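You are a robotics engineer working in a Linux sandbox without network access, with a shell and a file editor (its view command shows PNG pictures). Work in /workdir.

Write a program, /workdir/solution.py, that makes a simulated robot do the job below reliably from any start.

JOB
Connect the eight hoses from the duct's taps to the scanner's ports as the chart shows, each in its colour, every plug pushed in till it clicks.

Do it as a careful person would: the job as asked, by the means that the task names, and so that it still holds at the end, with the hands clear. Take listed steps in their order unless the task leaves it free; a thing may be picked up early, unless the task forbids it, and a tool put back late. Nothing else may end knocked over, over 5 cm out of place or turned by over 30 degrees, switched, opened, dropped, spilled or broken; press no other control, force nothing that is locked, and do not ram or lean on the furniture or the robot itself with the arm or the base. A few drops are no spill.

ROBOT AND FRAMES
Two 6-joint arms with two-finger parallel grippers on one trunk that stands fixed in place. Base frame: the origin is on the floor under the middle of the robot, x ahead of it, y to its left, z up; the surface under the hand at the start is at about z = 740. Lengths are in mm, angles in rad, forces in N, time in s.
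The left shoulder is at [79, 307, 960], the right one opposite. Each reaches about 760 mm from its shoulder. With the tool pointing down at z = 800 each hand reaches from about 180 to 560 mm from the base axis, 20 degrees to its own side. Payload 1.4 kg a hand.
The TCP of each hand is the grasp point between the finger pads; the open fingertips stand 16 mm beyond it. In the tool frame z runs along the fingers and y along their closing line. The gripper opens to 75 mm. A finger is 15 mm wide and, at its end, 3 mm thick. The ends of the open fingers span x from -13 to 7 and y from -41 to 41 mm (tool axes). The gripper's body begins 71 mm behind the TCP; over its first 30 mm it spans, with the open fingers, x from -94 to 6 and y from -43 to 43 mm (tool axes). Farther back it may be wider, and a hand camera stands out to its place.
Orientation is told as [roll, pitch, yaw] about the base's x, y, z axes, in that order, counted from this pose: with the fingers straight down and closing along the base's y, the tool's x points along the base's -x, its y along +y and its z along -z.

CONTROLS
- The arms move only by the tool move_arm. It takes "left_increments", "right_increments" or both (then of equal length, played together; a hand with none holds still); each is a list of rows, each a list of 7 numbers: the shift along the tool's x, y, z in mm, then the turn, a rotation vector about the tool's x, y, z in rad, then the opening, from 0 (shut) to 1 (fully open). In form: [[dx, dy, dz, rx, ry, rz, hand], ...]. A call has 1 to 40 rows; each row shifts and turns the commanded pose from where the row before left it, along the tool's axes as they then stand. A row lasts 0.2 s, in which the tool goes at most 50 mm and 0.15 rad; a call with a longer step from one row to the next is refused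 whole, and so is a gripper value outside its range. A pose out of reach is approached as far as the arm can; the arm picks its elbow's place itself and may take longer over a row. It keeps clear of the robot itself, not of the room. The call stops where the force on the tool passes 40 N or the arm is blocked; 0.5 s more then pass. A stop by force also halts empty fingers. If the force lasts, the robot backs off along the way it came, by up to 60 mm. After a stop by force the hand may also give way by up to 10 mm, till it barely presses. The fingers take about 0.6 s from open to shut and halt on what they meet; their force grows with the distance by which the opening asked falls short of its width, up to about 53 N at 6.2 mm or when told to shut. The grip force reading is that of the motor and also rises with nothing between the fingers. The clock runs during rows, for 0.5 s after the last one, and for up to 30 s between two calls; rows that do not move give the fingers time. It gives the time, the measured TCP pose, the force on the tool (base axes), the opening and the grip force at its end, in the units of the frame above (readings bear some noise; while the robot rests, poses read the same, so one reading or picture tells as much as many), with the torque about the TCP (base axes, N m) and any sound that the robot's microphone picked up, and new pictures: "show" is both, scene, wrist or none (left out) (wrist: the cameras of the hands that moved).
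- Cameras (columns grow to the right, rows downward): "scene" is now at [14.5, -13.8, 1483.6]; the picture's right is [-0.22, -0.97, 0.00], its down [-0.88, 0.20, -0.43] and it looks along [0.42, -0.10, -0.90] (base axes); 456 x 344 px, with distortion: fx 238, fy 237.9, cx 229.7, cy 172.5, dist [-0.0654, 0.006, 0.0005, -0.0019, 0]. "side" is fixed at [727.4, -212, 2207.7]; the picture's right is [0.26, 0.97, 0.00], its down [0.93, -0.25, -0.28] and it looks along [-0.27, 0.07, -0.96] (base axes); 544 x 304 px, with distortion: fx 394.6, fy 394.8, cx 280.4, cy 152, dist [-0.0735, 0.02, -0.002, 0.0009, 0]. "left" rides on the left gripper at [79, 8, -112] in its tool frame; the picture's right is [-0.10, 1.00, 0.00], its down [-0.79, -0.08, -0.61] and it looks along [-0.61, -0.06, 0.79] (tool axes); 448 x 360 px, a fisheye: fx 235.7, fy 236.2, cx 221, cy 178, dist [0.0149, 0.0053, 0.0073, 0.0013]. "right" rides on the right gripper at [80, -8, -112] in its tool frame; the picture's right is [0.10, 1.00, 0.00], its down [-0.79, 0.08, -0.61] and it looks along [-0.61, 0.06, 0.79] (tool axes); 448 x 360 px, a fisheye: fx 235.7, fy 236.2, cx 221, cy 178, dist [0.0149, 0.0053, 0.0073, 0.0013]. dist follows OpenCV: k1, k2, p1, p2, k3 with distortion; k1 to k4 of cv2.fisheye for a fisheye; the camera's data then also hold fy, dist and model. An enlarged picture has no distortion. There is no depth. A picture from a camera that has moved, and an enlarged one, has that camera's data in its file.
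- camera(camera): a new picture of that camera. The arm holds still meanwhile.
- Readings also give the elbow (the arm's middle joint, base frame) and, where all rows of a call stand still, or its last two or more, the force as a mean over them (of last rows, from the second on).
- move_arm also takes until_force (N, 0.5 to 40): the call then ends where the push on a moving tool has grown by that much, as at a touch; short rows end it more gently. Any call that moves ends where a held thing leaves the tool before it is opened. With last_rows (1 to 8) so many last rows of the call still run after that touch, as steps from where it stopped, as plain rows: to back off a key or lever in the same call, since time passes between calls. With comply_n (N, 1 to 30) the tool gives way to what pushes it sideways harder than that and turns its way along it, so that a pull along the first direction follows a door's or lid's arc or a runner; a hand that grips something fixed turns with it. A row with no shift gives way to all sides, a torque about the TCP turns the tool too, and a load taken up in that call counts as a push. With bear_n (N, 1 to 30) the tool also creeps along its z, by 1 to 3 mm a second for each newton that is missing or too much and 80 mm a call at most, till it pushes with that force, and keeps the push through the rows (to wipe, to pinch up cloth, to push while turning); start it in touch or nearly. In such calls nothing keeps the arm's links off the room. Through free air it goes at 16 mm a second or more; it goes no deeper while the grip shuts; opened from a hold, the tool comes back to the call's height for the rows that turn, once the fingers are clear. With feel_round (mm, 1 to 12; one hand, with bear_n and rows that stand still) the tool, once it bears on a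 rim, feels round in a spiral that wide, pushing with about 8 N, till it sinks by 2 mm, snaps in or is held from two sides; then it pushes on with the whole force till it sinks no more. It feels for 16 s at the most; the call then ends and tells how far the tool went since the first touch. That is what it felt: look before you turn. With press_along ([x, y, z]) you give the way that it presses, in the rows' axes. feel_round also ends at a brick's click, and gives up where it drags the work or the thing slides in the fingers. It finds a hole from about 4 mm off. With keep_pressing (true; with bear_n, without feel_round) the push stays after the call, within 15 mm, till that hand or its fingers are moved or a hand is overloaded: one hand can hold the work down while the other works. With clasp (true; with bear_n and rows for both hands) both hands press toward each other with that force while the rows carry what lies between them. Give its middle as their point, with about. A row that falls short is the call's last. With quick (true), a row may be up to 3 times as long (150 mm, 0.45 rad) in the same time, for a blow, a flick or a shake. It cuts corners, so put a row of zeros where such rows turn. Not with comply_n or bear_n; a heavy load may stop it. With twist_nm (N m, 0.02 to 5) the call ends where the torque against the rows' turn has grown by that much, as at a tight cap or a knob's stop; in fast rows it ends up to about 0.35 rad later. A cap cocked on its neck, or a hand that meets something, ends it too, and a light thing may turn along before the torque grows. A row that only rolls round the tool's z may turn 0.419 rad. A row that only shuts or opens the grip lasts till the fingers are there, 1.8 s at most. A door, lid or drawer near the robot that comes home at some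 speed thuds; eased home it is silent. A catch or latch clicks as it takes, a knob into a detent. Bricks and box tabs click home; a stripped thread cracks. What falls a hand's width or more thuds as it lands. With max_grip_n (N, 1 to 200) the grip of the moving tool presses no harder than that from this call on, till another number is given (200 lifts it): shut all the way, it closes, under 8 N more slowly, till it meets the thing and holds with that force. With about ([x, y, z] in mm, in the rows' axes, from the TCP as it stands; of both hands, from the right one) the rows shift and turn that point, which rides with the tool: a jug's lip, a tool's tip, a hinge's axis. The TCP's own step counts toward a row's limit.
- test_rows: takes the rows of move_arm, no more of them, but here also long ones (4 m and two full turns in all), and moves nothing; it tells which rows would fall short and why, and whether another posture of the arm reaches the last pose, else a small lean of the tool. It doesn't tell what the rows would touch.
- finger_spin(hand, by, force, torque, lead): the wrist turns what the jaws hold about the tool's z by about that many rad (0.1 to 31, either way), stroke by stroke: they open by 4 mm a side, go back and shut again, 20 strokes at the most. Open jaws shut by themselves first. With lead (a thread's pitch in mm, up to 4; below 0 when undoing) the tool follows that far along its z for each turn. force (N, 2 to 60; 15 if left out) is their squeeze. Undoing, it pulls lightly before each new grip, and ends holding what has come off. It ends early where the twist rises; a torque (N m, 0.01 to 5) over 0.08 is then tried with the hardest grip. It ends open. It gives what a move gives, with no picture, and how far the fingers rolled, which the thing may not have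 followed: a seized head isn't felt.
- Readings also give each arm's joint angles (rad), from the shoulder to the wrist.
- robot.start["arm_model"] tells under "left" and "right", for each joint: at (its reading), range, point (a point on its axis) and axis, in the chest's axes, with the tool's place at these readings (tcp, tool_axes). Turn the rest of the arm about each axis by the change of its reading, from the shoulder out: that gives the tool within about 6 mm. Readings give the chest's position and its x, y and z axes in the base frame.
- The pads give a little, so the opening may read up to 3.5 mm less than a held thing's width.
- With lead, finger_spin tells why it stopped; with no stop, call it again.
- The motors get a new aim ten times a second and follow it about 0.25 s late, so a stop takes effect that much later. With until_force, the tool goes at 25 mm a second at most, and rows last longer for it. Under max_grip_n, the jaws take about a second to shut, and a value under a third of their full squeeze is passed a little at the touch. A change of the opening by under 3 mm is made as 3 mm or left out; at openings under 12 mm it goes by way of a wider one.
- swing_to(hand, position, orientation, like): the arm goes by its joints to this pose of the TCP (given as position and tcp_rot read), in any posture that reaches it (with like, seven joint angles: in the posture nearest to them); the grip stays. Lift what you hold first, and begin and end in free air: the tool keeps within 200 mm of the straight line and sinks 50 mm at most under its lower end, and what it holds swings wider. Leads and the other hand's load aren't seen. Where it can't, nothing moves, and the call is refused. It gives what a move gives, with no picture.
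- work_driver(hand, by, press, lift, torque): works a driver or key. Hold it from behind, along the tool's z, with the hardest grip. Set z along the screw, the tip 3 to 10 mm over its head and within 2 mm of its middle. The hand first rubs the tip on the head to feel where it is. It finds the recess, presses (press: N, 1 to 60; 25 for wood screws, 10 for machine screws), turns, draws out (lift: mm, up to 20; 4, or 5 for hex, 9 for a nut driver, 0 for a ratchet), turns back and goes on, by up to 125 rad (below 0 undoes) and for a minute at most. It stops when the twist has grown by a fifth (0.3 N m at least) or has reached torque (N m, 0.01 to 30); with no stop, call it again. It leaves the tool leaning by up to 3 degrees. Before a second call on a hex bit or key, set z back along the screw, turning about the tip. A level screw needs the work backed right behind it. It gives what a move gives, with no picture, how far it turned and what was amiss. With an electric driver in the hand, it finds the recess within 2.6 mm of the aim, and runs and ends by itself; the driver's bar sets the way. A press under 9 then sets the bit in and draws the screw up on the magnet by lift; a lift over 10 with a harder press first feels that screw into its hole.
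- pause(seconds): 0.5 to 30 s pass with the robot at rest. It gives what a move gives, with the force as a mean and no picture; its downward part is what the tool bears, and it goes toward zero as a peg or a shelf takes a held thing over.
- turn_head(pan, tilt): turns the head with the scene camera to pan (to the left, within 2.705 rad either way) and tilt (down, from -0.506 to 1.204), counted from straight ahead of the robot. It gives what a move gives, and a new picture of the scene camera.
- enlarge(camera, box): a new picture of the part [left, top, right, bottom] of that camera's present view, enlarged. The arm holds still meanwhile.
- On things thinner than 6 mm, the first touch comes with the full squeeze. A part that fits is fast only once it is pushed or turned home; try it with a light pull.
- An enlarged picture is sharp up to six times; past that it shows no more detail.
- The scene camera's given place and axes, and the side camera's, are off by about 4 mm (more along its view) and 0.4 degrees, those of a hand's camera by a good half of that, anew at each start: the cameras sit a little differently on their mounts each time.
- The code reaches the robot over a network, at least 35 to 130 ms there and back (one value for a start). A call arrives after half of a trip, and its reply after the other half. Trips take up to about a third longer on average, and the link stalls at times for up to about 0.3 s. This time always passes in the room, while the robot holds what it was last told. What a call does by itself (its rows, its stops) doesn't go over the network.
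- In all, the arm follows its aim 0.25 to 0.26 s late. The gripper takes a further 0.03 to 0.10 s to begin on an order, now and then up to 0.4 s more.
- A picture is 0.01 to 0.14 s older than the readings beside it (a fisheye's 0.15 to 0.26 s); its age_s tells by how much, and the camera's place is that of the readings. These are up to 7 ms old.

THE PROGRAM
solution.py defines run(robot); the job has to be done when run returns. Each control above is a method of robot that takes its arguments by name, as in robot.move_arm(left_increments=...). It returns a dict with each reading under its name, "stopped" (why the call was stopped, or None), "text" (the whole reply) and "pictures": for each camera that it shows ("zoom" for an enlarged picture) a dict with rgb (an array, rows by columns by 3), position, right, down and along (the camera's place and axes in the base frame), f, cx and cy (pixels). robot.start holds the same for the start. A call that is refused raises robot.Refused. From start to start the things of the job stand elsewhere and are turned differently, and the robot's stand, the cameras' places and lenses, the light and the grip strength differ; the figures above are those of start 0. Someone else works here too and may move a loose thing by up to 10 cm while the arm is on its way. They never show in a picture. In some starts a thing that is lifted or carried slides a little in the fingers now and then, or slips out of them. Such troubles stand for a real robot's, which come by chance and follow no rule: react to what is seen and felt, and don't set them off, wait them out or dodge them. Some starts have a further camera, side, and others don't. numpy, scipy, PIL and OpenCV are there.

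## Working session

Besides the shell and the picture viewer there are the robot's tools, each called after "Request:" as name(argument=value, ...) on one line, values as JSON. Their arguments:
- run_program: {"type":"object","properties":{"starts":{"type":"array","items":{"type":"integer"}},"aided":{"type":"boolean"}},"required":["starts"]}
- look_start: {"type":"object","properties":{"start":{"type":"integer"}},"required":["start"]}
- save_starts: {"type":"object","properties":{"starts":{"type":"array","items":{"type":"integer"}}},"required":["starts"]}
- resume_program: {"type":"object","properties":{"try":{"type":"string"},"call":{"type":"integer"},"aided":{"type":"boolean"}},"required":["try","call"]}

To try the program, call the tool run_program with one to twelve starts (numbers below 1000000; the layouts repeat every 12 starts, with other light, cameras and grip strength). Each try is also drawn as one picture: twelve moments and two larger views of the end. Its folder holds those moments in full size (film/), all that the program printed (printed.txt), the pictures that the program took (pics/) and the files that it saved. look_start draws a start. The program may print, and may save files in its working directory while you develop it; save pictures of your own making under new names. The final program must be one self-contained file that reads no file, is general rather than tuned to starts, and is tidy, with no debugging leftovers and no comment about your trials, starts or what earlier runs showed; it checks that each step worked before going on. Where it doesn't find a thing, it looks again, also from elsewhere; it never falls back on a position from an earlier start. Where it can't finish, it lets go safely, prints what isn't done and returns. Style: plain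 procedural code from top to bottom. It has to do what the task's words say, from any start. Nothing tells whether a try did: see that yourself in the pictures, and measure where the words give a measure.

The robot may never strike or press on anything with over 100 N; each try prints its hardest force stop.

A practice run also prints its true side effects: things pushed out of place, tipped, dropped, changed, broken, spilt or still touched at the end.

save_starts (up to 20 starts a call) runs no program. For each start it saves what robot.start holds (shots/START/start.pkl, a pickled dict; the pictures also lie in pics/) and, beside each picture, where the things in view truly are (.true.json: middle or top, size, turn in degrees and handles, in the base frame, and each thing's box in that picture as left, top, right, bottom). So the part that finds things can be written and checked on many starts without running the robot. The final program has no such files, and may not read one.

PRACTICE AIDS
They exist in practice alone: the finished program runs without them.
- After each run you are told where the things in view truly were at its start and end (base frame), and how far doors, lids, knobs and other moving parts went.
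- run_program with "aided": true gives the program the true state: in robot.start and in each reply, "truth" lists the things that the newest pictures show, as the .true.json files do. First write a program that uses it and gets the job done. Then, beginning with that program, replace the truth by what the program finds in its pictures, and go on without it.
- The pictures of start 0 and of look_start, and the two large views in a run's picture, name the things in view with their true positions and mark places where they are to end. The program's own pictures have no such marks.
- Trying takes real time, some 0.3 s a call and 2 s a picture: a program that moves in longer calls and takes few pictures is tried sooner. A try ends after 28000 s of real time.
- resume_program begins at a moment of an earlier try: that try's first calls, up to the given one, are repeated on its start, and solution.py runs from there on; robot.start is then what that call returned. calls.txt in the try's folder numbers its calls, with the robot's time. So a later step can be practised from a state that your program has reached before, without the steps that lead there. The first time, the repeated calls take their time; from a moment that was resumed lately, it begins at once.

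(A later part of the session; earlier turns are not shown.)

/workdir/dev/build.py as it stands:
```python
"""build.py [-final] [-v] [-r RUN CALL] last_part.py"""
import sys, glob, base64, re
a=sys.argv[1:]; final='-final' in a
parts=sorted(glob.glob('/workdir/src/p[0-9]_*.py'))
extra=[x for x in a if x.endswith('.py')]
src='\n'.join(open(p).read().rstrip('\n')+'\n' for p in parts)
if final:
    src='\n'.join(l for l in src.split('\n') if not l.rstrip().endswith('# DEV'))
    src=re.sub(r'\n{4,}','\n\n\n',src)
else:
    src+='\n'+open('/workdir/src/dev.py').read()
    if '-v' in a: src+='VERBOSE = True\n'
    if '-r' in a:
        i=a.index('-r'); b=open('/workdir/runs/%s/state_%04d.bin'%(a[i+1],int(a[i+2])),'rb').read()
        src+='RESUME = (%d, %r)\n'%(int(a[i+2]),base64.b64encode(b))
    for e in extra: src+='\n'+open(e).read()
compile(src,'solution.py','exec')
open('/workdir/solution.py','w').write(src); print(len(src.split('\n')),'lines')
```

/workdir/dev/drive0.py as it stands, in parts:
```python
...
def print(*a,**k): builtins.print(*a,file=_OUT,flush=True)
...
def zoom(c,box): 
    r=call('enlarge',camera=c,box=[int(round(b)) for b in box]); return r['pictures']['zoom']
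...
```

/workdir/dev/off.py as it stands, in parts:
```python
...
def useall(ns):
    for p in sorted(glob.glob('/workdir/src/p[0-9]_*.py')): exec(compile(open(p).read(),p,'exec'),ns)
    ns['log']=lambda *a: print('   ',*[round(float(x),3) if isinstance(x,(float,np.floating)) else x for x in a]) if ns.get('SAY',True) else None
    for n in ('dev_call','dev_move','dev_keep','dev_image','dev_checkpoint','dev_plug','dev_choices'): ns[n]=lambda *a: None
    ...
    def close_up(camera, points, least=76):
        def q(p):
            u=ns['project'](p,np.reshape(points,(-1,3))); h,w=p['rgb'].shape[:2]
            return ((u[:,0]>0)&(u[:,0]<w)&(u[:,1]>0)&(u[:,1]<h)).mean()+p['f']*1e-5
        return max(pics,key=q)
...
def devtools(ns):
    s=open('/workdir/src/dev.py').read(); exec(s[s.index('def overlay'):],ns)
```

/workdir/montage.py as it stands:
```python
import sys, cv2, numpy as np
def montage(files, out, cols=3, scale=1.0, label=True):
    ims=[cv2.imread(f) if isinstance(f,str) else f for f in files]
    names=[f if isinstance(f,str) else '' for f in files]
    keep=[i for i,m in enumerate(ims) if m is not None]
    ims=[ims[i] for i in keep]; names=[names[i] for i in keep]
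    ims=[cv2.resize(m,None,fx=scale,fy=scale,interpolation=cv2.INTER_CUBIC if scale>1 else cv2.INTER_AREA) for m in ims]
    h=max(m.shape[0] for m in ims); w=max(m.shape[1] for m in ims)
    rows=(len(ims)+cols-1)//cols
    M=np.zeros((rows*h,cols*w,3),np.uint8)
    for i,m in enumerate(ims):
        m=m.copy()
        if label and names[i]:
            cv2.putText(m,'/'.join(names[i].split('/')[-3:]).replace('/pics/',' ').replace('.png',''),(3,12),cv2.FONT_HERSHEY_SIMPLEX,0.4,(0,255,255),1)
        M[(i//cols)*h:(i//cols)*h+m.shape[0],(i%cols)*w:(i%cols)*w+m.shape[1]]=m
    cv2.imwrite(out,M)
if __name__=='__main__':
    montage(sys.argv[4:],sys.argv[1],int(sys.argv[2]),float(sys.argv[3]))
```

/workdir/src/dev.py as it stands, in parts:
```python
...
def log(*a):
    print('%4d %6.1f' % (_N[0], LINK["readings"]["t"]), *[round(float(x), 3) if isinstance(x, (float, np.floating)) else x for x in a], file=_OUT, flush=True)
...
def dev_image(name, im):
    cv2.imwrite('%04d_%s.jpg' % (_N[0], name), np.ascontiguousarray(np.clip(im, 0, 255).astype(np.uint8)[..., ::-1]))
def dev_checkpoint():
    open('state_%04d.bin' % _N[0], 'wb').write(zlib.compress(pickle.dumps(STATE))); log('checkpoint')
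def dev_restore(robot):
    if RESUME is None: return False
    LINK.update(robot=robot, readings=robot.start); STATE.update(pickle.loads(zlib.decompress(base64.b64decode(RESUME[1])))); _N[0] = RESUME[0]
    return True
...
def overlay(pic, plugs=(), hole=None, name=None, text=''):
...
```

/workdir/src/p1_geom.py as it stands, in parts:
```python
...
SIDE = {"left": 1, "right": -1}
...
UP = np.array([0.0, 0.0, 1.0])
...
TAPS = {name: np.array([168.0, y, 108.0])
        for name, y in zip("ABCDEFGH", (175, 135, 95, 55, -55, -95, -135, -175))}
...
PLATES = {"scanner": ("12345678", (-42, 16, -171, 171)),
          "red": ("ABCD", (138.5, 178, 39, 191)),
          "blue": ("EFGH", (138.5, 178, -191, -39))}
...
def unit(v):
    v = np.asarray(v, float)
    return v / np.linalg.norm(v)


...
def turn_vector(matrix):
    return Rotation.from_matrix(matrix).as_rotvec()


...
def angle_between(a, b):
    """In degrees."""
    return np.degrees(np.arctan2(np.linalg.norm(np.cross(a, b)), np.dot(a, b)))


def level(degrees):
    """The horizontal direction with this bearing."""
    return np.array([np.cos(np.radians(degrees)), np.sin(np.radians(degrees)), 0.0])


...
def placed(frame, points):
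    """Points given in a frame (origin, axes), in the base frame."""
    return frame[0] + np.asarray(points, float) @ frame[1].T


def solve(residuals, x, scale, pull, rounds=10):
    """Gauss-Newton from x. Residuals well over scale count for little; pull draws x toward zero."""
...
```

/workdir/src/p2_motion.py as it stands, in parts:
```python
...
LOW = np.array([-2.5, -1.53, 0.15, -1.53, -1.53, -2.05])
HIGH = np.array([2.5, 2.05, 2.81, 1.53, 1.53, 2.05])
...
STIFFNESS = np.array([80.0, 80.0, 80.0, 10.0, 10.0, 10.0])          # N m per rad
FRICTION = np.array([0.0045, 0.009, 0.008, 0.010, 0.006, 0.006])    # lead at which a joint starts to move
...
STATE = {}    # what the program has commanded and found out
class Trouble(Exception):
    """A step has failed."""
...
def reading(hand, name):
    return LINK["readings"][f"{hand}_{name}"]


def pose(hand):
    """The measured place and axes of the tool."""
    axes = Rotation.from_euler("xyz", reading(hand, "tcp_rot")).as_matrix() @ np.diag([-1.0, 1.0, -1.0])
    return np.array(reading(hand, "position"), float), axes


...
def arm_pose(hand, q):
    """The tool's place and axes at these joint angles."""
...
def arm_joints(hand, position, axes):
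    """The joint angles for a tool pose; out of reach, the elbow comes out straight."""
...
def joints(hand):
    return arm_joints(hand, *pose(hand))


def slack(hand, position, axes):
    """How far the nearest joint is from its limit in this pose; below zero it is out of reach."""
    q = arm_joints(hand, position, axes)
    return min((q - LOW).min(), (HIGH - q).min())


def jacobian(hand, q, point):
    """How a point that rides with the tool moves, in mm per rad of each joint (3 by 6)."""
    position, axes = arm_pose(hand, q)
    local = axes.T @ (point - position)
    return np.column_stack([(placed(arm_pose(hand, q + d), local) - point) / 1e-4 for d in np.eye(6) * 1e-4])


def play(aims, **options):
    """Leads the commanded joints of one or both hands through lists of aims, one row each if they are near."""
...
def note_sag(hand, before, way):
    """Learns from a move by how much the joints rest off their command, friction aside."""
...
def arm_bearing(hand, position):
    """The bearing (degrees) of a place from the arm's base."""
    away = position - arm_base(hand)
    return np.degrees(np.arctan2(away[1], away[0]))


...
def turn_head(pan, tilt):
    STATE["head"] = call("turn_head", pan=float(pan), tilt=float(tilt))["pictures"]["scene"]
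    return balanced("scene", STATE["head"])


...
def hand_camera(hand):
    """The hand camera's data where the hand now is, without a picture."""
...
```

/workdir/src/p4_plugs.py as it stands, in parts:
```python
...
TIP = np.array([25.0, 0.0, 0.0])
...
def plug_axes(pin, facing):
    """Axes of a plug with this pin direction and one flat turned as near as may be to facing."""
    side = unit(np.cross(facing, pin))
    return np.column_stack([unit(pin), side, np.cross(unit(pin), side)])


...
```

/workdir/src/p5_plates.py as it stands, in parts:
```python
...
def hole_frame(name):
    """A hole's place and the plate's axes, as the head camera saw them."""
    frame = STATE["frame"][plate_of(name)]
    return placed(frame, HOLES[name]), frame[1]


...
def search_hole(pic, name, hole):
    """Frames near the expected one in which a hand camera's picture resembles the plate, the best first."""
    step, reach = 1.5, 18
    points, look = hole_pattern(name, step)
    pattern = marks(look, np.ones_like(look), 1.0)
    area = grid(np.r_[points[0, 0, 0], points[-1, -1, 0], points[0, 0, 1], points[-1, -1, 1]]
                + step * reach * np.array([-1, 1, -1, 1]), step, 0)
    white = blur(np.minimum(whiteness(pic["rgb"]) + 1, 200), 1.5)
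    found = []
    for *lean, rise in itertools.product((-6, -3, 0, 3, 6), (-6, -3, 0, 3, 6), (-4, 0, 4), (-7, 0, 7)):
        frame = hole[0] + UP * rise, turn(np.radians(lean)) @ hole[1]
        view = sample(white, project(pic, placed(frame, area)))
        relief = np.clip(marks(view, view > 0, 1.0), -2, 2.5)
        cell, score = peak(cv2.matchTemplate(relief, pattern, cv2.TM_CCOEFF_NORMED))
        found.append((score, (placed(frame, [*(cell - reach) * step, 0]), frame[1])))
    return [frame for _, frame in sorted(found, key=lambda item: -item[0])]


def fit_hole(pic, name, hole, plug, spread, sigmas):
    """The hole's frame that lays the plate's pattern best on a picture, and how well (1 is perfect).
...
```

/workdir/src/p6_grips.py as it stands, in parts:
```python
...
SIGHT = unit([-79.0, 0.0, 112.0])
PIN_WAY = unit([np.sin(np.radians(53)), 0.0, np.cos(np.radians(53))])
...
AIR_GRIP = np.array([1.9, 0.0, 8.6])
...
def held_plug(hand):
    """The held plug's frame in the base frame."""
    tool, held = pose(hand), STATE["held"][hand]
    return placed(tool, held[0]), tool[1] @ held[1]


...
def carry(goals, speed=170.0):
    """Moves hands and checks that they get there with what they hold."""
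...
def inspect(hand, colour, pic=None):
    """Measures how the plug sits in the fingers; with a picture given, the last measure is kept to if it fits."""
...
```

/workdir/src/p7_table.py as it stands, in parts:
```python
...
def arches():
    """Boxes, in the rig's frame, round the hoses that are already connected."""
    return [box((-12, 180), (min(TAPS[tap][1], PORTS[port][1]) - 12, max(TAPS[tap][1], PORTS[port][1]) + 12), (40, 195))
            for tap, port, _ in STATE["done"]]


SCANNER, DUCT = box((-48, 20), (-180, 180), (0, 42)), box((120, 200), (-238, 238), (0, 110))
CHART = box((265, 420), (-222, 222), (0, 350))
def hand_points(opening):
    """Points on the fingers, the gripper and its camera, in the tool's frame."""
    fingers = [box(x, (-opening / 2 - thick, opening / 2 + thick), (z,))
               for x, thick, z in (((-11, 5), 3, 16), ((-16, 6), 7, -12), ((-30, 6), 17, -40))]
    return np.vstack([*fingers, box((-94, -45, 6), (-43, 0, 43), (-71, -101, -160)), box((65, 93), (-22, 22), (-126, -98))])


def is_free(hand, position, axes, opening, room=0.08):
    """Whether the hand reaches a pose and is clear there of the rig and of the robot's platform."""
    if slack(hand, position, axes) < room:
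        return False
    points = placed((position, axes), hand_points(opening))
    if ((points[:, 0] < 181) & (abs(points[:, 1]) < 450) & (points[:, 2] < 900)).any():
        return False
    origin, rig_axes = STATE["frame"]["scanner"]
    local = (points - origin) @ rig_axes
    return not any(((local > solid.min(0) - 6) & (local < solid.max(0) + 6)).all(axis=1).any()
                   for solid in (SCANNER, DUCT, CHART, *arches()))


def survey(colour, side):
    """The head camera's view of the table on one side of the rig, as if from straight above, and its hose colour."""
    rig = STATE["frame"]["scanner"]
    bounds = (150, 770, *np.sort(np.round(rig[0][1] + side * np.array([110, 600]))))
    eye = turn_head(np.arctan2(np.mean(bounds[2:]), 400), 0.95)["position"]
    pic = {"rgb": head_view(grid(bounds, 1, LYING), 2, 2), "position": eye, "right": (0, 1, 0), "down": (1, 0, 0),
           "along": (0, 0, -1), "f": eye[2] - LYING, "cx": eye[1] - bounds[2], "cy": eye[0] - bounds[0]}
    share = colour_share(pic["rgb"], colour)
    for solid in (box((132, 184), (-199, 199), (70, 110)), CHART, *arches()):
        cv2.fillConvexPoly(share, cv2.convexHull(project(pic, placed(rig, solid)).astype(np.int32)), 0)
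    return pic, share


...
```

View /workdir/runs/016_start0/film.png

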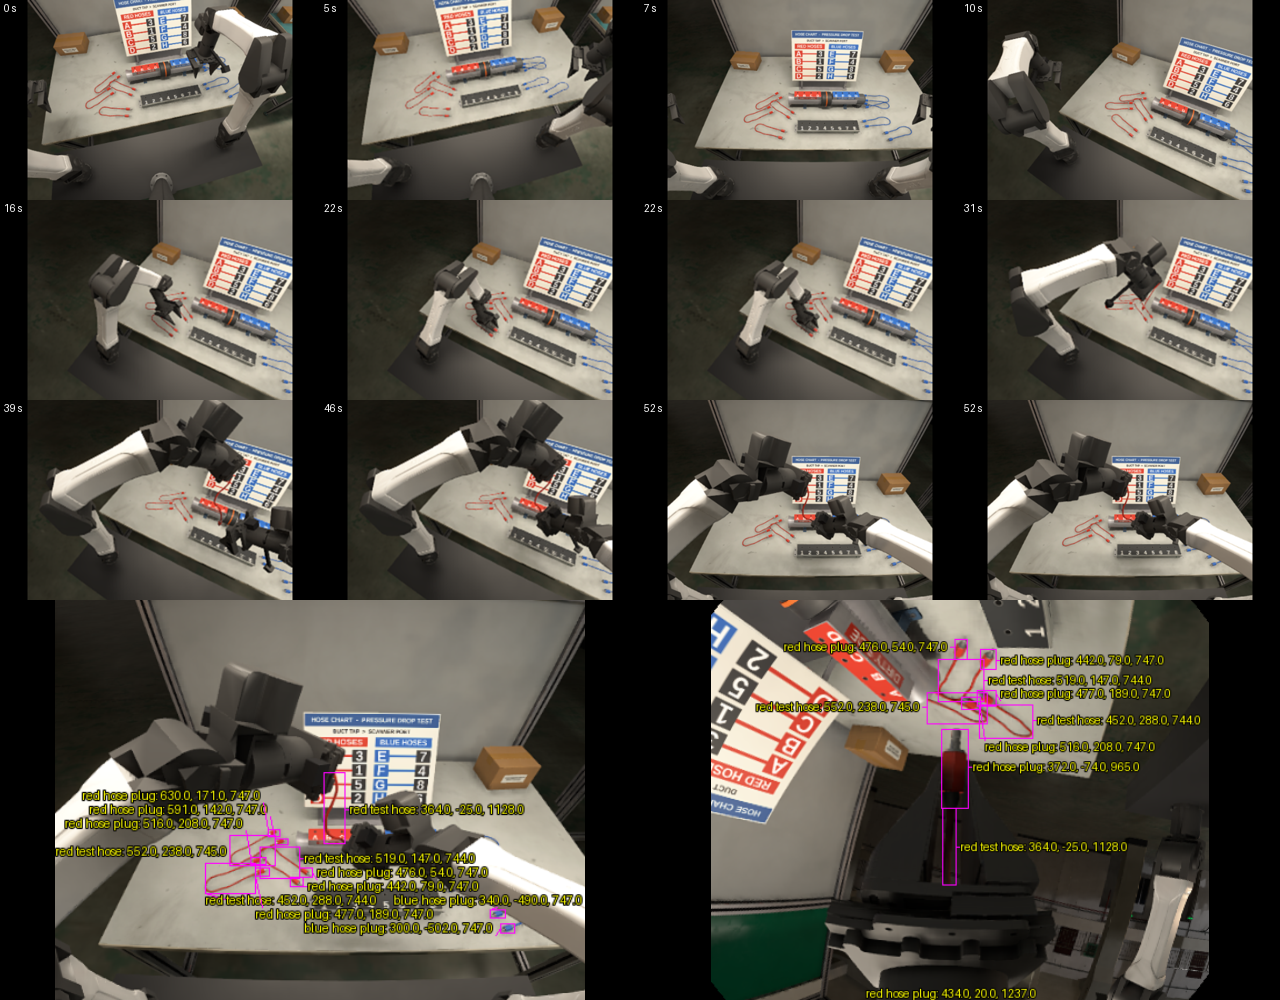

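```bash
cd /workdir && python3 - <<'E'
import re
s=open('src/p7_table.py').read()
old=s[s.index('def is_free'):s.index('def survey')]
new='''def reaches(hand, position, axes, room=0.08):
    """Whether the hand gets to a pose with room to spare in its joints, clear of the robot's platform."""
    points = placed((position, axes), hand_points(32))
    on_platform = (points[:, 0] < 181) & (abs(points[:, 1]) < 450) & (points[:, 2] < 900)
    return slack(hand, position, axes) >= room and not on_platform.any()


def is_free(hand, position, axes, opening, room=0.08):
    """Whether the hand reaches a pose and is clear there of the rig."""
    origin, rig_axes = STATE["frame"]["scanner"]
    local = (placed((position, axes), hand_points(opening)) - origin) @ rig_axes
    return reaches(hand, position, axes, room) and not any(
        ((local > solid.min(0) - 6) & (local < solid.max(0) + 6)).all(axis=1).any()
        for solid in (SCANNER, DUCT, CHART, *arches()))


'''
open('src/p7_table.py','w').write(s.replace(old,new))
s=open('src/p5_plates.py').read()
s=s.replace("(-4, 0, 4), (-7, 0, 7)):","(-4, 0, 4), range(-14, 15, 7)):")
open('src/p5_plates.py','w').write(s)
E
cat > src/p8_insert.py <<'E'

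# ---------------------------------------------------------------- pushing plugs home

DROOP = 12.0    # a level hand hangs about this much lower than its motors tell


def plug_tip(hand):
    return placed(held_plug(hand), TIP)


def upright(hand, heading, tip, normal=UP):
    """The tool pose that puts the held plug's tip at this place, its pin against normal and the hand toward heading."""
    held = STATE["held"][hand]
    axes = plug_axes(-normal, level(heading)) @ plug_axes(held[1][:, 0], SIGHT).T
    return tip - axes @ placed(held, TIP), axes


def best_heading(hand, name):
    """The heading (degrees) in which a hand reaches a hole and keeps clearest of the other hoses."""
    place, inward = hole_frame(name)[0], -SIDE[hand]
    bearing = inward * arm_bearing(hand, place)
    wanted = max(bearing, 48) if name in TAPS else np.clip(bearing, 10, 42)
    for heading in sorted(range(0, 81, 2), key=lambda heading: abs(heading - wanted)):
        if all(reaches(hand, *upright(hand, inward * heading, place + UP * height)) for height in (-15, 60)):
            return inward * heading
    raise Trouble(f"hole {name} is out of reach")


def find_hole(hand, name):
    """The frame of a hole as the camera of the hand above it sees it."""
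    place, axes = hole_frame(name)
    expected = place + UP * DROOP, axes
    pic = close_up(hand, expected[0], 85)
    fits = [fit_hole(pic, name, frame, held_plug(hand), [8, 8, 8, 5, 5, 5], (2.5, 1.2))
            for frame in search_hole(pic, name, expected)[:3]]
    hole, score = max(fits, key=lambda fit: fit[1])
    dev_hole("find", hand, name, pic, hole, score)  # DEV
    if score < 0.6:
        raise Trouble(f"hole {name} is not in view")
    return hole


def watch_hole(hand, name, colour, hole):
    """Measures anew how the plug sits in the fingers and where the hole is; returns the hole's frame."""
    pic = close_up(hand, [hole[0], placed(held_plug(hand), -0.4 * TIP)], 30)
    inspect(hand, colour, pic)
    seen, score = fit_hole(pic, name, hole, held_plug(hand), [3, 3, 2, 1, 1, 1], (2.5, 1.2, 0.6))
    dev_hole("watch", hand, name, pic, seen, score)  # DEV
    return seen if score > 0.6 else find_hole(hand, name)


def landing(hand, hole):
    """The tip's height over the plate, and how far ahead and left of the hole it lands if the shoulder lowers it.

    Also gives how each of the three changes with the joints (mm per rad).
    """
    q, tip, normal = joints(hand), plug_tip(hand), hole[1][:, 2]
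    left = level(np.degrees(q[0]) + 90)
    rates = jacobian(hand, q, tip)
    ahead = unit(np.cross(left, normal))
    ways = np.array([ahead - normal * (ahead @ rates[:, 1]) / (normal @ rates[:, 1]), left, normal])
    return ways @ (tip - hole[0]), ways @ rates


def nudge(hand, joint, change):
    """Turns one joint a little while the others stay where their friction holds them."""
    goal = joints(hand)[joint] + change
    aim = STATE["aim"][hand].copy()
    aim[joint] = goal + STATE["sag"][hand][joint] + np.sign(change) * FRICTION[joint]
    before, way = joints(hand), np.eye(6)[joint] * np.sign(change)
    play({hand: [aim, aim]})
    note_sag(hand, before, way)
    log("  nudge", joint, round(1000 * change, 1), "got", np.round(1000 * (joints(hand) - before), 1))  # DEV


def pushing(hand, force):
    """How far the joints' commands have to lead for the plug's tip to push with this force (N)."""
    return jacobian(hand, joints(hand), plug_tip(hand)).T @ force / 1000 / STIFFNESS


def line_up(hand, name, colour, heading, hole):
    """Brings the tip just over the plate, a little short of the hole; returns the hole's frame."""
    for _ in range(10):
        (ahead, left, height), rates = landing(hand, hole)
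        normal = hole[1][:, 2]
        lean = angle_between(held_plug(hand)[1][:, 0], -normal)
        if not (-6.5 < ahead < -1.0 and abs(left) < 6 and 1.5 < height < 8 and lean < 3):
            back = 2.0 * level(np.degrees(joints(hand)[0]))
            carry({hand: upright(hand, heading, hole[0] + normal * (13 if height > 25 else 4.5) - back, normal)}, 60)
        elif abs(left) > 0.6:
            nudge(hand, 4, -left / rates[1, 4])
        else:
            return hole
        hole = watch_hole(hand, name, colour, hole)
    raise Trouble(f"the plug does not come to rest over hole {name}")


def slide_in(hand, hole):
    """Sets the tip down, slides it forward over the hole under a light load and presses it in."""
    (ahead, _, height), rates = landing(hand, hole)
    start = STATE["aim"][hand].copy()
    start[1] = joints(hand)[1] + STATE["sag"][hand][1] + FRICTION[1] - height / rates[2, 1]
    forward = np.r_[0, np.linalg.solve([rates[0, 1:4], rates[2, 1:4], np.ones(3)], [1, 0, 0]), 0, 0]
    load = pushing(hand, -hole[1][:, 2])
    sink = np.r_[0, np.linalg.solve([rates[2, 1:4], jacobian(hand, joints(hand), plug_tip(hand))[:, 1:4].T
                                     @ level(np.degrees(joints(hand)[0])), np.ones(3)], [-1, 0, 0]), 0, 0]
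    aims = [start, start, start + load, start + 2.5 * load]
    aims += [start + 2.5 * load + forward * way for way in np.linspace(0, 4 - ahead, 7)]
    aims += [start + force * load - forward * ahead + sink * depth
             for force, depth in ((5, 3), (8, 6), (10, 8), (10, 8), (6, 8), (3, 8), (1, 8))]
    return play({hand: aims})
E
cat >> src/dev.py <<'E'
def dev_hole(kind, hand, name, pic, hole, score):
    (a, l, h), _ = landing(hand, hole); e = hole_frame(name); v = unit((hole[0] - pic['position']) * (1, 1, 0)); d = plug_tip(hand) - hole[0]
    pin = hole[1].T @ held_plug(hand)[1][:, 0]; m = STATE['held'][hand]
    log(kind, hand[0], name, 's %.2f' % score, 'ahead %.1f left %.1f h %.1f' % (a, l, h), 'view %.1f %.1f' % (d @ v, d @ np.cross(UP, v)), 'lean %.1f' % np.degrees(np.arccos(-pin[2])),
        *(('off', (hole[0] - e[0]).round(1), np.degrees(turn_vector(hole[1] @ e[1].T)).round(1)) if kind == 'find' else ('held', placed(m, TIP).round(1))))
    dev_image(kind, overlay(pic, [held_plug(hand)], hole, name, '%d %s %s' % (_N[0], kind, name)))
E
cat > dev/e12.py <<'E'
def run(robot):
    dev_restore(robot); colour='red'; jobs={'left':'D','right':'2'}
    try:
        heads={h:best_heading(h,n) for h,n in jobs.items()}; log(heads)
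        carry({h:upright(h,-50*SIDE[h],np.array([400+30*SIDE[h],15+95*SIDE[h],985+20*SIDE[h]])) for h in SIDE})
        turn_head(0,0.9)
        carry({h:upright(h,heads[h],hole_frame(n)[0]+UP*110) for h,n in jobs.items()})
        carry({h:upright(h,heads[h],hole_frame(n)[0]+UP*50) for h,n in jobs.items()})
        turn_head(-0.1,0.95); dev_checkpoint()
        for h,n in jobs.items():
            inspect(h,colour)
            hole=find_hole(h,n)
            hole=line_up(h,n,colour,heads[h],hole)
            STATE['hole']=hole; dev_checkpoint()
            p=plug_tip(h); slide_in(h,hole); log('slid',(plug_tip(h)-p).round(1),reading(h,'force'))
            hole=watch_hole(h,n,colour,hole)
        dev_checkpoint()
    except Trouble as e: log('TROUBLE',e)
E
python3 dev/build.py -v -r 016_start0 39 dev/e12.py
```

```text
1263 lines
```

Request:
resume_program(try="016_start0", call=39, aided=true)

```text
start 0: the program ran to its end; ended at 79 s after 21 calls; force stops 0; side effects: red test hose a is still touched; red test hose b is still touched; red test hose is still touched; picture: runs/017_start0/film.png
truly, at the start (base frame, mm): red test hose middle [361.0, 207.0, 744.0]; red hose plug middle [313.0, 116.0, 747.0], turned 165.0 degrees; red hose plug middle [354.0, 104.0, 747.0], turned 164.0 degrees; red test hose middle [519.0, 147.0, 744.0]; red hose plug middle [442.0, 79.0, 747.0], turned 143.0 degrees; red hose plug middle [476.0, 54.0, 747.0], turned 143.0 degrees; red test hose middle [452.0, 288.0, 744.0]; red hose plug middle [477.0, 189.0, 747.0], turned -153.0 degrees; red hose plug middle [516.0, 208.0, 747.0], turned -153.0 degrees; red test hose middle [552.0, 238.0, 745.0]; red hose plug middle [591.0, 142.0, 747.0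], turned -147.0 degrees; red hose plug middle [630.0, 171.0, 747.0], turned -143.0 degrees; blue test hose middle [347.0, -593.0, 744.0]; blue hose plug middle [300.0, -502.0, 747.0], turned 16.0 degrees; blue hose plug middle [340.0, -490.0, 747.0], turned 16.0 degrees; blue test hose middle [416.0, -480.0, 744.0]
truly, at the end (base frame, mm): red test hose middle [461.0, -71.0, 907.0]; red hose plug middle [387.0, -45.0, 795.0], turned 101.0 degrees; red hose plug middle [555.0, -96.0, 861.0], turned 46.0 degrees; red test hose middle [519.0, 147.0, 744.0]; red hose plug middle [442.0, 79.0, 747.0], turned 143.0 degrees; red hose plug middle [476.0, 54.0, 747.0], turned 143.0 degrees; red test hose middle [452.0, 288.0, 744.0]; red hose plug middle [477.0, 189.0, 747.0], turned -153.0 degrees; red hose plug middle [516.0, 208.0, 747.0], turned -153.0 degrees; red test hose middle [552.0, 238.0, 745.0]; red hose plug middle [591.0, 142.0, 747.0], turned -147.0 degrees; red hose plug middle [630.0, 171.0, 747.0], turned -143.0 degrees; blue test hose middle [347.0, -593.0, 744.0]; blue hose plug middle [300.0, -502.0, 747.0], turned 16.0 degrees; blue hose plug middle [340.0, -490.0, 747.0], turned 16.0 degrees; blue test hose middle [416.0, -480.0, 744.0]
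```

```bash
cd /workdir && cat runs/017_start0/out.txt; cd runs/017_start0; python3 ../../montage.py /workdir/tmp/m.png 4 0.8 *.jpg
```

```text
  39   48.4 {'left': -48, 'right': 38}
  40   52.2   move l [ 421.  120. 1036.] err [2.  0.3 2.9] [ 0.1 -0.7  0.1] sag [ 3 -2 -1 -8 -6  4] F [-0.7, -0.1, 1.0]
  40   52.2   move r [365. -87. 998.] err [1.3 0.1 1.5] [ 0.3 -0.3  0.2] sag [ 0 -4 -2  4  0  0] F [1.4, 0.9, 0.2]
  42   56.2   move l [537. -90. 989.] err [-0.9  1.5  1.3] [-0.4  0.  -0.1] sag [  1   5 -12  -2  -1   3] F [-2.9, 2.4, -0.9]
  42   56.2   move r [373. -56. 923.] err [-0.5 -0.5  1.2] [ 0.2  0.1 -0. ] sag [ 1  0 -2  0 -3  2] F [0.2, 0.0, -0.1]
  43   57.7   move l [537. -90. 929.] err [ 2.7 -1.4  3.4] [-0.3 -0.3 -0. ] sag [-1  1  1 -6  1  3] F [0.0, 0.6, 0.7]
  43   57.7   move r [373. -56. 863.] err [-0.9 -0.7 -0.1] [-0.4 -0.1 -0.1] sag [ 1  2 -3 -4  3  1] F [0.1, -0.4, 0.6]
  44   58.8 checkpoint
  45   58.8 held l [ 549. -102.  926.] pin 6.6 y 0.0 dep 13.7 th 57.8 side -1.0 roll 3 mis 0.12 q 0.90 w 14.0
  46   58.8 find l D s 0.97 ahead -10.6 left -13.4 h 59.0 view -3.3 -13.9 lean 1.8 off [14.6  6.2 -5.4] [ 1.8 -0.1 -2.2]
  47   63.0   move l [550. -84. 886.] err [1.6 0.4 3.1] [-0.  -0.3  0.1] sag [-2  3  4 -8 -1  4] F [0.0, -0.5, 0.8]
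  48   63.0   track left 0.875
  48   63.0 watch l D s 0.87 ahead -2.6 left -1.4 h 16.4 view 0.3 -1.3 lean 0.6 held [18.1 -0.5 28.6]
  49   64.4   move l [551. -81. 878.] err [-0.4  0.3 -0.4] [-0.2 -0.1 -0.2] sag [-2  5 -1 -2  2  4] F [0.9, 0.0, 0.5]
  50   64.4   track left 0.889
  50   64.4 watch l D s 0.76 ahead -1.6 left 0.1 h 3.5 view -1.0 -0.1 lean 0.1 held [18.3 -0.2 28.2]
  50   64.4 checkpoint
  51   69.1 slid [ -0.5  -0.3 -12. ] [-3.7, 2.5, 4.1]
  52   69.1   track left 0.81
  52   69.1 watch l D s 0.76 ahead -4.4 left 1.8 h -6.9 view -6.1 0.4 lean 1.5 held [18.5  0.  27.8]
  53   69.1 held r [378. -51. 853.] pin 8.3 y 0.7 dep 8.9 th 52.4 side -0.3 roll -29 mis 0.05 q 0.84 w 12.8
  54   69.1 find r 2 s 0.97 ahead -30.8 left -14.4 h 28.9 view -22.0 -11.9 lean 5.6 off [ 5.5 22.4 21.3] [ 4.4 -2.4 -2.7]
  55   73.4   move r [375. -38. 847.] err [-0.5  1.2 -0.8] [-0.   0.1  0.1] sag [-1 -1 -1 -4  3  2] F [1.0, -0.7, 0.3]
  56   73.4   track right 0.844
  56   73.4 watch r 2 s 0.95 ahead -4.3 left -1.6 h 11.9 view 0.2 -1.6 lean 0.6 held [20.6  0.3 27.3]
  57   74.8   move r [372. -38. 838.] err [ 0.3  0.1 -0.6] [-0.1 -0.  -0. ] sag [-1 -3  0 -3  3  1] F [0.3, -0.6, 0.7]
  58   74.8   track right 0.902
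  58   74.8 watch r 2 s 0.94 ahead -3.0 left -0.0 h 3.8 view -1.4 -0.0 lean 0.2 held [20.9  0.5 27. ]
  58   74.8 checkpoint
  59   79.3 slid [ -2.1  -1.9 -12. ] [-3.4, -3.8, 8.5]
  60   79.3   track right 0.774
  60   79.3 watch r 2 s 0.95 ahead -0.8 left 0.2 h -6.9 view -3.8 0.2 lean 1.6 held [20.9  0.2 27.1]
  60   79.3 checkpoint
```

View /workdir/tmp/m.png

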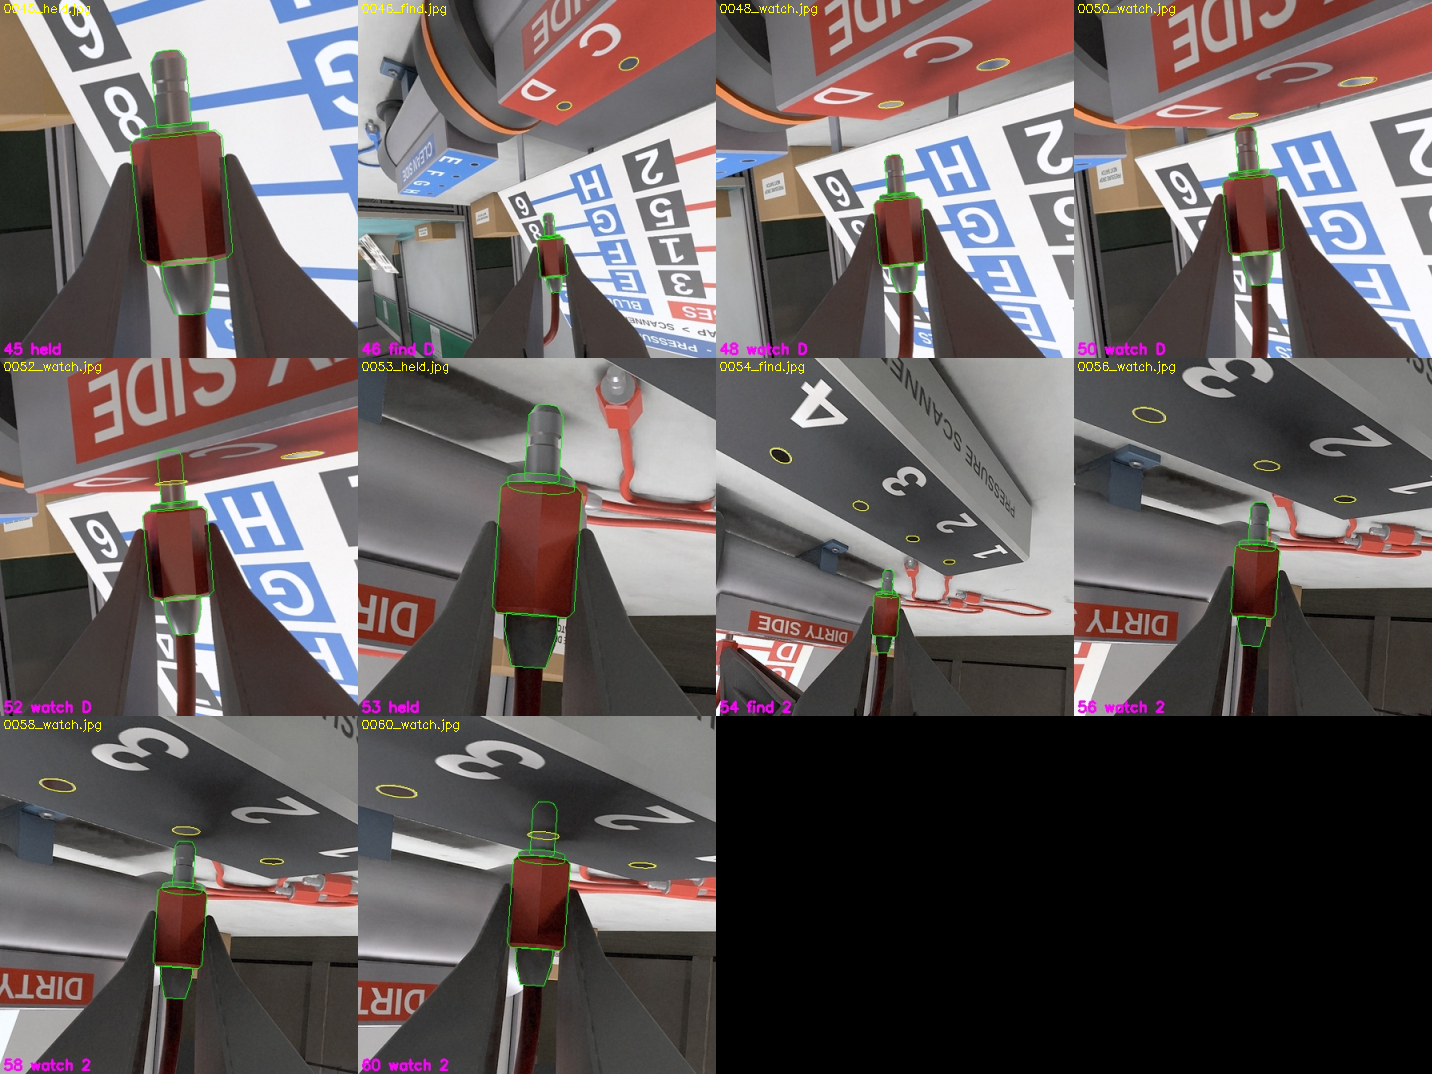

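```bash
cd /workdir && cat > dev/o9.py <<'E'
from off import *
ns={}; useall(ns); globals().update(ns)
STATE['held']={h:(AIR_GRIP,plug_axes(PIN_WAY,SIGHT)) for h in SIDE}
for (x,y) in ((283,-45),(291,-115),(387,-150),(439,2)):
  STATE['frame']={p:(np.array([x,y,740.]),np.eye(3)) for p in PLATES}
  for h,n in (('right','5'),('right','1'),('left','8'),('left','4'),('left','A'),('left','D'),('right','E'),('right','H')):
    try: hd=best_heading(h,n)
    except Trouble as e: print(e); continue
    pl=hole_frame(n)[0]; p,R=upright(h,hd,pl-UP*8); q=arm_joints(h,p,R); J=jacobian(h,q,pl)
    s=''
    for fw in (0,0.3,0.6):
        d=J.T@(34*(-UP+fw*level(hd)))/1000/STIFFNESS; c=arm_pose(h,q+d); pts=placed(c,hand_points(14))
        s+=' | minx %4.0f z %4.0f sl %.2f t4 %.1f t5 %.1f'%(pts[pts[:,2]<900,0].min(),c[0][2],min((q+d-LOW).min(),(HIGH-q-d).min()),d[3]*10,d[4]*10)
    print(x,y,h[0],n,'hd %3d bear %3.0f'%(hd,np.degrees(q[0])),s)
E
cd dev && python3 o9.py
```

```text
283 -45 r 5 hd  64 bear  37  | minx   73 z  721 sl 0.13 t4 5.3 t5 -1.1 | minx  114 z  731 sl 0.18 t4 3.4 t5 -0.6 | minx  155 z  758 sl 0.23 t4 1.6 t5 -0.2
283 -45 r 1 hd  64 bear  60  | minx  105 z  681 sl 0.64 t4 5.8 t5 -0.2 | minx  130 z  689 sl 0.69 t4 3.7 t5 -0.1 | minx  158 z  718 sl 0.74 t4 1.7 t5 -0.0
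283 -45 l 8 hd -64 bear -66  | minx  116 z  650 sl 1.01 t4 5.8 t5 -0.1 | minx  137 z  658 sl 1.06 t4 3.7 t5 -0.0 | minx  160 z  686 sl 1.11 t4 1.7 t5 -0.0
283 -45 l 4 hd -64 bear -52  | minx   91 z  702 sl 0.37 t4 5.7 t5 0.5 | minx  123 z  711 sl 0.42 t4 3.7 t5 0.3 | minx  157 z  740 sl 0.47 t4 1.6 t5 0.1
283 -45 l A hd -48 bear -15  | minx  180 z  752 sl 0.62 t4 5.1 t5 1.4 | minx  218 z  761 sl 0.66 t4 3.3 t5 0.8 | minx  260 z  782 sl 0.70 t4 1.5 t5 0.2
283 -45 l D hd -48 bear -33  | minx  188 z  729 sl 0.82 t4 5.7 t5 0.6 | minx  224 z  736 sl 0.86 t4 3.7 t5 0.3 | minx  262 z  759 sl 0.90 t4 1.6 t5 0.1
283 -45 r E hd  48 bear  20  | minx  180 z  747 sl 0.65 t4 5.3 t5 -1.1 | minx  219 z  755 sl 0.69 t4 3.4 t5 -0.7 | minx  260 z  778 sl 0.74 t4 1.6 t5 -0.2
283 -45 r H hd  48 bear  -1  | minx  189 z  765 sl 0.62 t4 4.2 t5 -2.1 | minx  224 z  775 sl 0.65 t4 2.7 t5 -1.2 | minx  262 z  793 sl 0.68 t4 1.3 t5 -0.3
291 -115 r 5 hd  58 bear  22  | minx   57 z  732 sl 0.01 t4 4.9 t5 -1.5 | minx  100 z  742 sl 0.06 t4 3.2 t5 -0.9 | minx  147 z  767 sl 0.10 t4 1.5 t5 -0.2
291 -115 r 1 hd  58 bear  54  | minx   89 z  698 sl 0.40 t4 5.8 t5 -0.2 | minx  119 z  707 sl 0.46 t4 3.7 t5 -0.1 | minx  153 z  737 sl 0.51 t4 1.7 t5 -0.0
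291 -115 l 8 hd -58 bear -70  | minx  117 z  619 sl 0.89 t4 5.7 t5 -0.5 | minx  138 z  626 sl 0.91 t4 3.7 t5 -0.3 | minx  162 z  652 sl 0.94 t4 1.6 t5 -0.1
291 -115 l 4 hd -58 bear -60  | minx   99 z  682 sl 0.62 t4 5.8 t5 -0.1 | minx  125 z  690 sl 0.67 t4 3.7 t5 -0.0 | minx  155 z  719 sl 0.73 t4 1.7 t5 -0.0
291 -115 l A hd -48 bear -26  | minx  190 z  738 sl 0.74 t4 5.5 t5 0.9 | minx  228 z  745 sl 0.79 t4 3.5 t5 0.5 | minx  268 z  768 sl 0.83 t4 1.6 t5 0.1
291 -115 l D hd -48 bear -40  | minx  204 z  709 sl 1.04 t4 5.8 t5 0.3 | minx  237 z  715 sl 1.09 t4 3.7 t5 0.2 | minx  272 z  738 sl 1.13 t4 1.7 t5 0.0
291 -115 r E hd  48 bear   8  | minx  189 z  756 sl 0.64 t4 4.7 t5 -1.7 | minx  227 z  765 sl 0.68 t4 3.1 t5 -1.0 | minx  267 z  786 sl 0.71 t4 1.4 t5 -0.3
291 -115 r H hd  48 bear -13  | minx  211 z  769 sl 0.75 t4 3.2 t5 -2.8 | minx  242 z  779 sl 0.77 t4 2.1 t5 -1.6 | minx  275 z  795 sl 0.79 t4 1.0 t5 -0.4
387 -150 r 5 hd  22 bear  21  | minx   78 z  712 sl 0.19 t4 5.8 t5 -0.0 | minx  128 z  721 sl 0.25 t4 3.7 t5 -0.0 | minx  185 z  751 sl 0.30 t4 1.7 t5 -0.0
387 -150 r 1 hd  42 bear  42  | minx  124 z  687 sl 0.56 t4 5.8 t5 0.0 | minx  162 z  695 sl 0.61 t4 3.7 t5 0.0 | minx  206 z  725 sl 0.66 t4 1.7 t5 0.0
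387 -150 l 8 hd -42 bear -65  | minx  164 z  578 sl 0.50 t4 5.5 t5 -0.9 | minx  193 z  585 sl 0.50 t4 3.5 t5 -0.5 | minx  226 z  607 sl 0.47 t4 1.6 t5 -0.1
387 -150 l 4 hd -42 bear -55  | minx  144 z  651 sl 1.02 t4 5.7 t5 -0.5 | minx  175 z  659 sl 1.07 t4 3.7 t5 -0.3 | minx  212 z  686 sl 1.12 t4 1.6 t5 -0.1
387 -150 l A hd -48 bear -25  | minx  278 z  698 sl 1.01 t4 5.4 t5 1.0 | minx  313 z  704 sl 1.18 t4 3.5 t5 0.6 | minx  348 z  725 sl 1.19 t4 1.6 t5 0.1
387 -150 l D hd -48 bear -37  | minx  290 z  665 sl 0.85 t4 5.7 t5 0.5 | minx  319 z  669 sl 0.92 t4 3.7 t5 0.3 | minx  350 z  689 sl 0.93 t4 1.6 t5 0.1
387 -150 r E hd  48 bear   2  | minx  283 z  729 sl 1.03 t4 4.3 t5 -2.0 | minx  318 z  737 sl 1.03 t4 2.8 t5 -1.2 | minx  354 z  755 sl 0.94 t4 1.3 t5 -0.3
387 -150 r H hd  48 bear -14  | minx  304 z  736 sl 0.89 t4 3.1 t5 -2.9 | minx  335 z  745 sl 0.91 t4 2.0 t5 -1.7 | minx  367 z  760 sl 0.79 t4 1.0 t5 -0.4
439 2 r 5 hd  36 bear  37  | minx  153 z  676 sl 0.69 t4 5.8 t5 0.0 | minx  194 z  685 sl 0.74 t4 3.7 t5 0.0 | minx  241 z  714 sl 0.79 t4 1.7 t5 0.0
439 2 r 1 hd  42 bear  52  | minx  183 z  628 sl 0.97 t4 5.8 t5 0.4 | minx  215 z  636 sl 0.99 t4 3.7 t5 0.2 | minx  252 z  663 sl 1.01 t4 1.7 t5 0.1
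439 2 l 8 hd -42 bear -51  | minx  183 z  630 sl 0.98 t4 5.8 t5 -0.4 | minx  215 z  638 sl 1.00 t4 3.7 t5 -0.2 | minx  252 z  665 sl 1.02 t4 1.7 t5 -0.1
439 2 l 4 hd -36 bear -36  | minx  152 z  677 sl 0.68 t4 5.8 t5 -0.0 | minx  194 z  686 sl 0.73 t4 3.7 t5 -0.0 | minx  241 z  715 sl 0.78 t4 1.7 t5 -0.0
439 2 l A hd -48 bear  -5  | minx  329 z  704 sl 0.93 t4 4.5 t5 1.9 | minx  363 z  712 sl 1.06 t4 2.9 t5 1.1 | minx  398 z  729 sl 0.98 t4 1.4 t5 0.3
439 2 l D hd -48 bear -19  | minx  325 z  684 sl 0.90 t4 5.2 t5 1.2 | minx  359 z  690 sl 1.03 t4 3.4 t5 0.7 | minx  392 z  709 sl 1.04 t4 1.5 t5 0.2
439 2 r E hd  48 bear  19  | minx  325 z  683 sl 0.90 t4 5.2 t5 -1.2 | minx  359 z  689 sl 1.02 t4 3.4 t5 -0.7 | minx  392 z  708 sl 1.04 t4 1.5 t5 -0.2
439 2 r H hd  48 bear   5  | minx  329 z  704 sl 0.93 t4 4.6 t5 -1.9 | minx  363 z  711 sl 1.06 t4 3.0 t5 -1.1 | minx  397 z  729 sl 0.99 t4 1.4 t5 -0.3
```

```bash
cd /workdir && cat >> src/p8_insert.py <<'E'


def depth_in(hand, hole):
    """How deep the pin is in the hole, from where the camera's line of sight to the hole passes the pin."""
    eye, (middle, axes) = hand_camera(hand)["position"], held_plug(hand)
    along_pin = np.linalg.lstsq(np.column_stack([axes[:, 0], eye - hole[0]]), eye - middle, rcond=None)[0][0]
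    return TIP[0] - along_pin


def press(hand, heading, normal, force, share=0.3, unwind=True):
    """Pushes the pin along the hole with this force (N) and lets up again; returns whether it clicked."""
    rest = joints(hand) + STATE["sag"][hand]
    lead = pushing(hand, force * (share * level(heading) - normal))
    steps = int(np.linalg.norm(arm_pose(hand, rest + lead)[0] - pose(hand)[0]) / 25) + 2
    shares = np.r_[np.linspace(0, 1, steps + 1)[1:], np.ones(4), np.linspace(1, 0.03, steps + 1)[1:], 0.03]
    if not unwind: shares = shares[:steps + 4]  # DEV
    reply = play({hand: [np.clip(rest + lead * s, LOW, HIGH) for s in shares]})
    return "snap" in reply["text"]
E
cat > dev/e13.py <<'E'
def run(robot):
    dev_restore(robot); colour='red'; h='right'; hole=STATE['hole']; hd=38
    for f,share in ((12,0.3),(18,0.3),(24,0.3),(30,0.3),(30,0.6),(30,0.0)):
        p=plug_tip(h)
        log('press',f,share,press(h,hd,hole[1][:,2],f,share,False),reading(h,'force'),(plug_tip(h)-p).round(1),reading(h,'grip_width'))
        play({h:[joints(h)+STATE['sag'][h]]*3})
        hole=watch_hole(h,'2',colour,hole); log('depth',depth_in(h,hole))
E
python3 dev/build.py -v -r 017_start0 60 dev/e13.py; tail -3 runs/017_start0/calls.txt
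```

```text
1270 lines
58 74.8 s enlarge
59 79.3 s move_arm
60 79.4 s enlarge
```

Request:
resume_program(try="017_start0", call=60, aided=true)

```text
start 0: the program ran to its end; ended at 104 s after 18 calls; force stops 0; side effects: red test hose a is still touched; red test hose b is still touched; red test hose is still touched; picture: runs/018_start0/film.png
truly, at the start (base frame, mm): red test hose middle [361.0, 207.0, 744.0]; red hose plug middle [313.0, 116.0, 747.0], turned 165.0 degrees; red hose plug middle [354.0, 104.0, 747.0], turned 164.0 degrees; red test hose middle [519.0, 147.0, 744.0]; red hose plug middle [442.0, 79.0, 747.0], turned 143.0 degrees; red hose plug middle [476.0, 54.0, 747.0], turned 143.0 degrees; red test hose middle [452.0, 288.0, 744.0]; red hose plug middle [477.0, 189.0, 747.0], turned -153.0 degrees; red hose plug middle [516.0, 208.0, 747.0], turned -153.0 degrees; red test hose middle [552.0, 238.0, 745.0]; red hose plug middle [591.0, 142.0, 747.0], turned -147.0 degrees; red hose plug middle [630.0, 171.0, 747.0], turned -143.0 degrees; blue test hose middle [347.0, -593.0, 744.0]; blue hose plug middle [300.0, -502.0, 747.0], turned 16.0 degrees; blue hose plug middle [340.0, -490.0, 747.0], turned 16.0 degrees; blue test hose middle [416.0, -480.0, 744.0]
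truly, at the end (base frame, mm): red test hose middle [461.0, -70.0, 904.0]; red hose plug middle [387.0, -45.0, 790.0], turned 102.0 degrees; red hose plug middle [555.0, -96.0, 861.0], turned 45.0 degrees; red test hose middle [519.0, 147.0, 744.0]; red hose plug middle [442.0, 79.0, 747.0], turned 143.0 degrees; red hose plug middle [476.0, 54.0, 747.0], turned 143.0 degrees; red test hose middle [452.0, 288.0, 744.0]; red hose plug middle [477.0, 189.0, 747.0], turned -153.0 degrees; red hose plug middle [516.0, 208.0, 747.0], turned -153.0 degrees; red test hose middle [552.0, 238.0, 745.0]; red hose plug middle [591.0, 142.0, 747.0], turned -147.0 degrees; red hose plug middle [630.0, 171.0, 747.0], turned -143.0 degrees; blue test hose middle [347.0, -593.0, 744.0]; blue hose plug middle [300.0, -502.0, 747.0], turned 16.0 degrees; blue hose plug middle [340.0, -490.0, 747.0], turned 16.0 degrees; blue test hose middle [416.0, -480.0, 744.0]
```

```bash
cd /workdir && cat runs/018_start0/out.txt; cd runs/018_start0; python3 ../../montage.py /workdir/tmp/m.png 3 0.8 *.jpg
```

```text
  61   81.6 press 12 0.3 False [-1.4, -1.4, 9.8] [-1.3 -0.2 -1.7] 12.8
  63   83.0   track right 0.719
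  63   83.0 watch r 2 s 0.96 ahead -0.6 left 0.2 h -6.9 view -3.6 0.3 lean 1.4 held [21.1  0.4 27.3]
  63   83.0 depth 7.808
  64   85.6 press 18 0.3 False [-2.5, -2.5, 13.9] [-4.5 -0.  -5.1] 12.8
  66   87.2   track right 0.775
  66   87.2 watch r 2 s 0.96 ahead -0.7 left 0.2 h -7.0 view -3.7 0.3 lean 1.9 held [21.   0.5 27.3]
  66   87.2 depth 7.96
  67   90.0 press 24 0.3 False [-3.1, -2.8, 17.6] [-6.1  0.2 -7.1] 12.8
  69   91.6   track right 0.729
  69   91.6 watch r 2 s 0.96 ahead -0.2 left 0.2 h -7.8 view -3.6 0.3 lean 1.8 held [21.   0.5 27.4]
  69   91.6 depth 8.723
  70   91.6   !! move_arm ['heard: snap']
  70   94.7 press 30 0.3 True [-1.8, -1.1, 19.4] [ -8.5  -0.2 -12.5] 12.8
  72   96.5   track right 0.736
  72   96.5 watch r 2 s 0.96 ahead 1.9 left 0.4 h -12.0 view -3.5 0.5 lean 2.2 held [21.1  0.4 27.2]
  72   96.5 depth 12.888
  73   98.9 press 30 0.6 False [-10.6, -9.3, 24.9] [-2.1 -0.7 -4.2] 12.8
  75  100.3   track right 0.739
  75  100.3 watch r 2 s 0.96 ahead 1.3 left 0.2 h -11.9 view -4.0 0.4 lean 2.9 held [21.1  0.3 27. ]
  75  100.3 depth 12.898
  76  100.3   !! move_arm ["right hand out of reach, approached as far as the arm can: row 8 (row 8: the arm would meet the robot's body; short by 18.0 mm and 0.052 rad)", 'stopped in row 9 (right hand): the arm was blocked; the commanded pose is now the measured one']
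  76  103.2 press 30 0.0 False [-3.8, -3.4, 8.6] [-1.2  0.7 -0.4] 12.8
  78  104.4   track right 0.726
  78  104.4 watch r 2 s 0.96 ahead 1.3 left 0.3 h -12.0 view -4.1 0.5 lean 3.0 held [21.1  0.7 26.7]
  78  104.4 depth 12.931
```

```bash
cd /workdir && ls runs/017_start0/pics | tail -30 | tr '\n' ' '; cat > dev/o10.py <<'E'
from off import *
import zlib
ns={}; useall(ns); devtools(ns); globals().update(ns)
S=pickle.loads(zlib.decompress(open('/workdir/runs/017_start0/state_0060.bin','rb').read())); STATE.update(S)
fs=sorted(glob.glob('/workdir/runs/017_start0/pics/*zoom.png')); print(fs[-10:])
E
cd dev && python3 o10.py
```

```text
046_zoom.json 046_zoom.png 049_scene.json 049_scene.png 052_scene.json 052_scene.png 053_zoom.json 053_zoom.png 054_zoom.json 054_zoom.png 056_zoom.json 056_zoom.png 059_zoom.json 059_zoom.png 061_zoom.json 061_zoom.png 062_zoom.json 062_zoom.png 063_zoom.json 063_zoom.png 066_zoom.json 066_zoom.png 068_zoom.json 068_zoom.png 071_zoom.json 071_zoom.png ['/workdir/runs/017_start0/pics/053_zoom.png', '/workdir/runs/017_start0/pics/054_zoom.png', '/workdir/runs/017_start0/pics/056_zoom.png', '/workdir/runs/017_start0/pics/059_zoom.png', '/workdir/runs/017_start0/pics/061_zoom.png', '/workdir/runs/017_start0/pics/062_zoom.png', '/workdir/runs/017_start0/pics/063_zoom.png', '/workdir/runs/017_start0/pics/066_zoom.png', '/workdir/runs/017_start0/pics/068_zoom.png', '/workdir/runs/017_start0/pics/071_zoom.png']
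```

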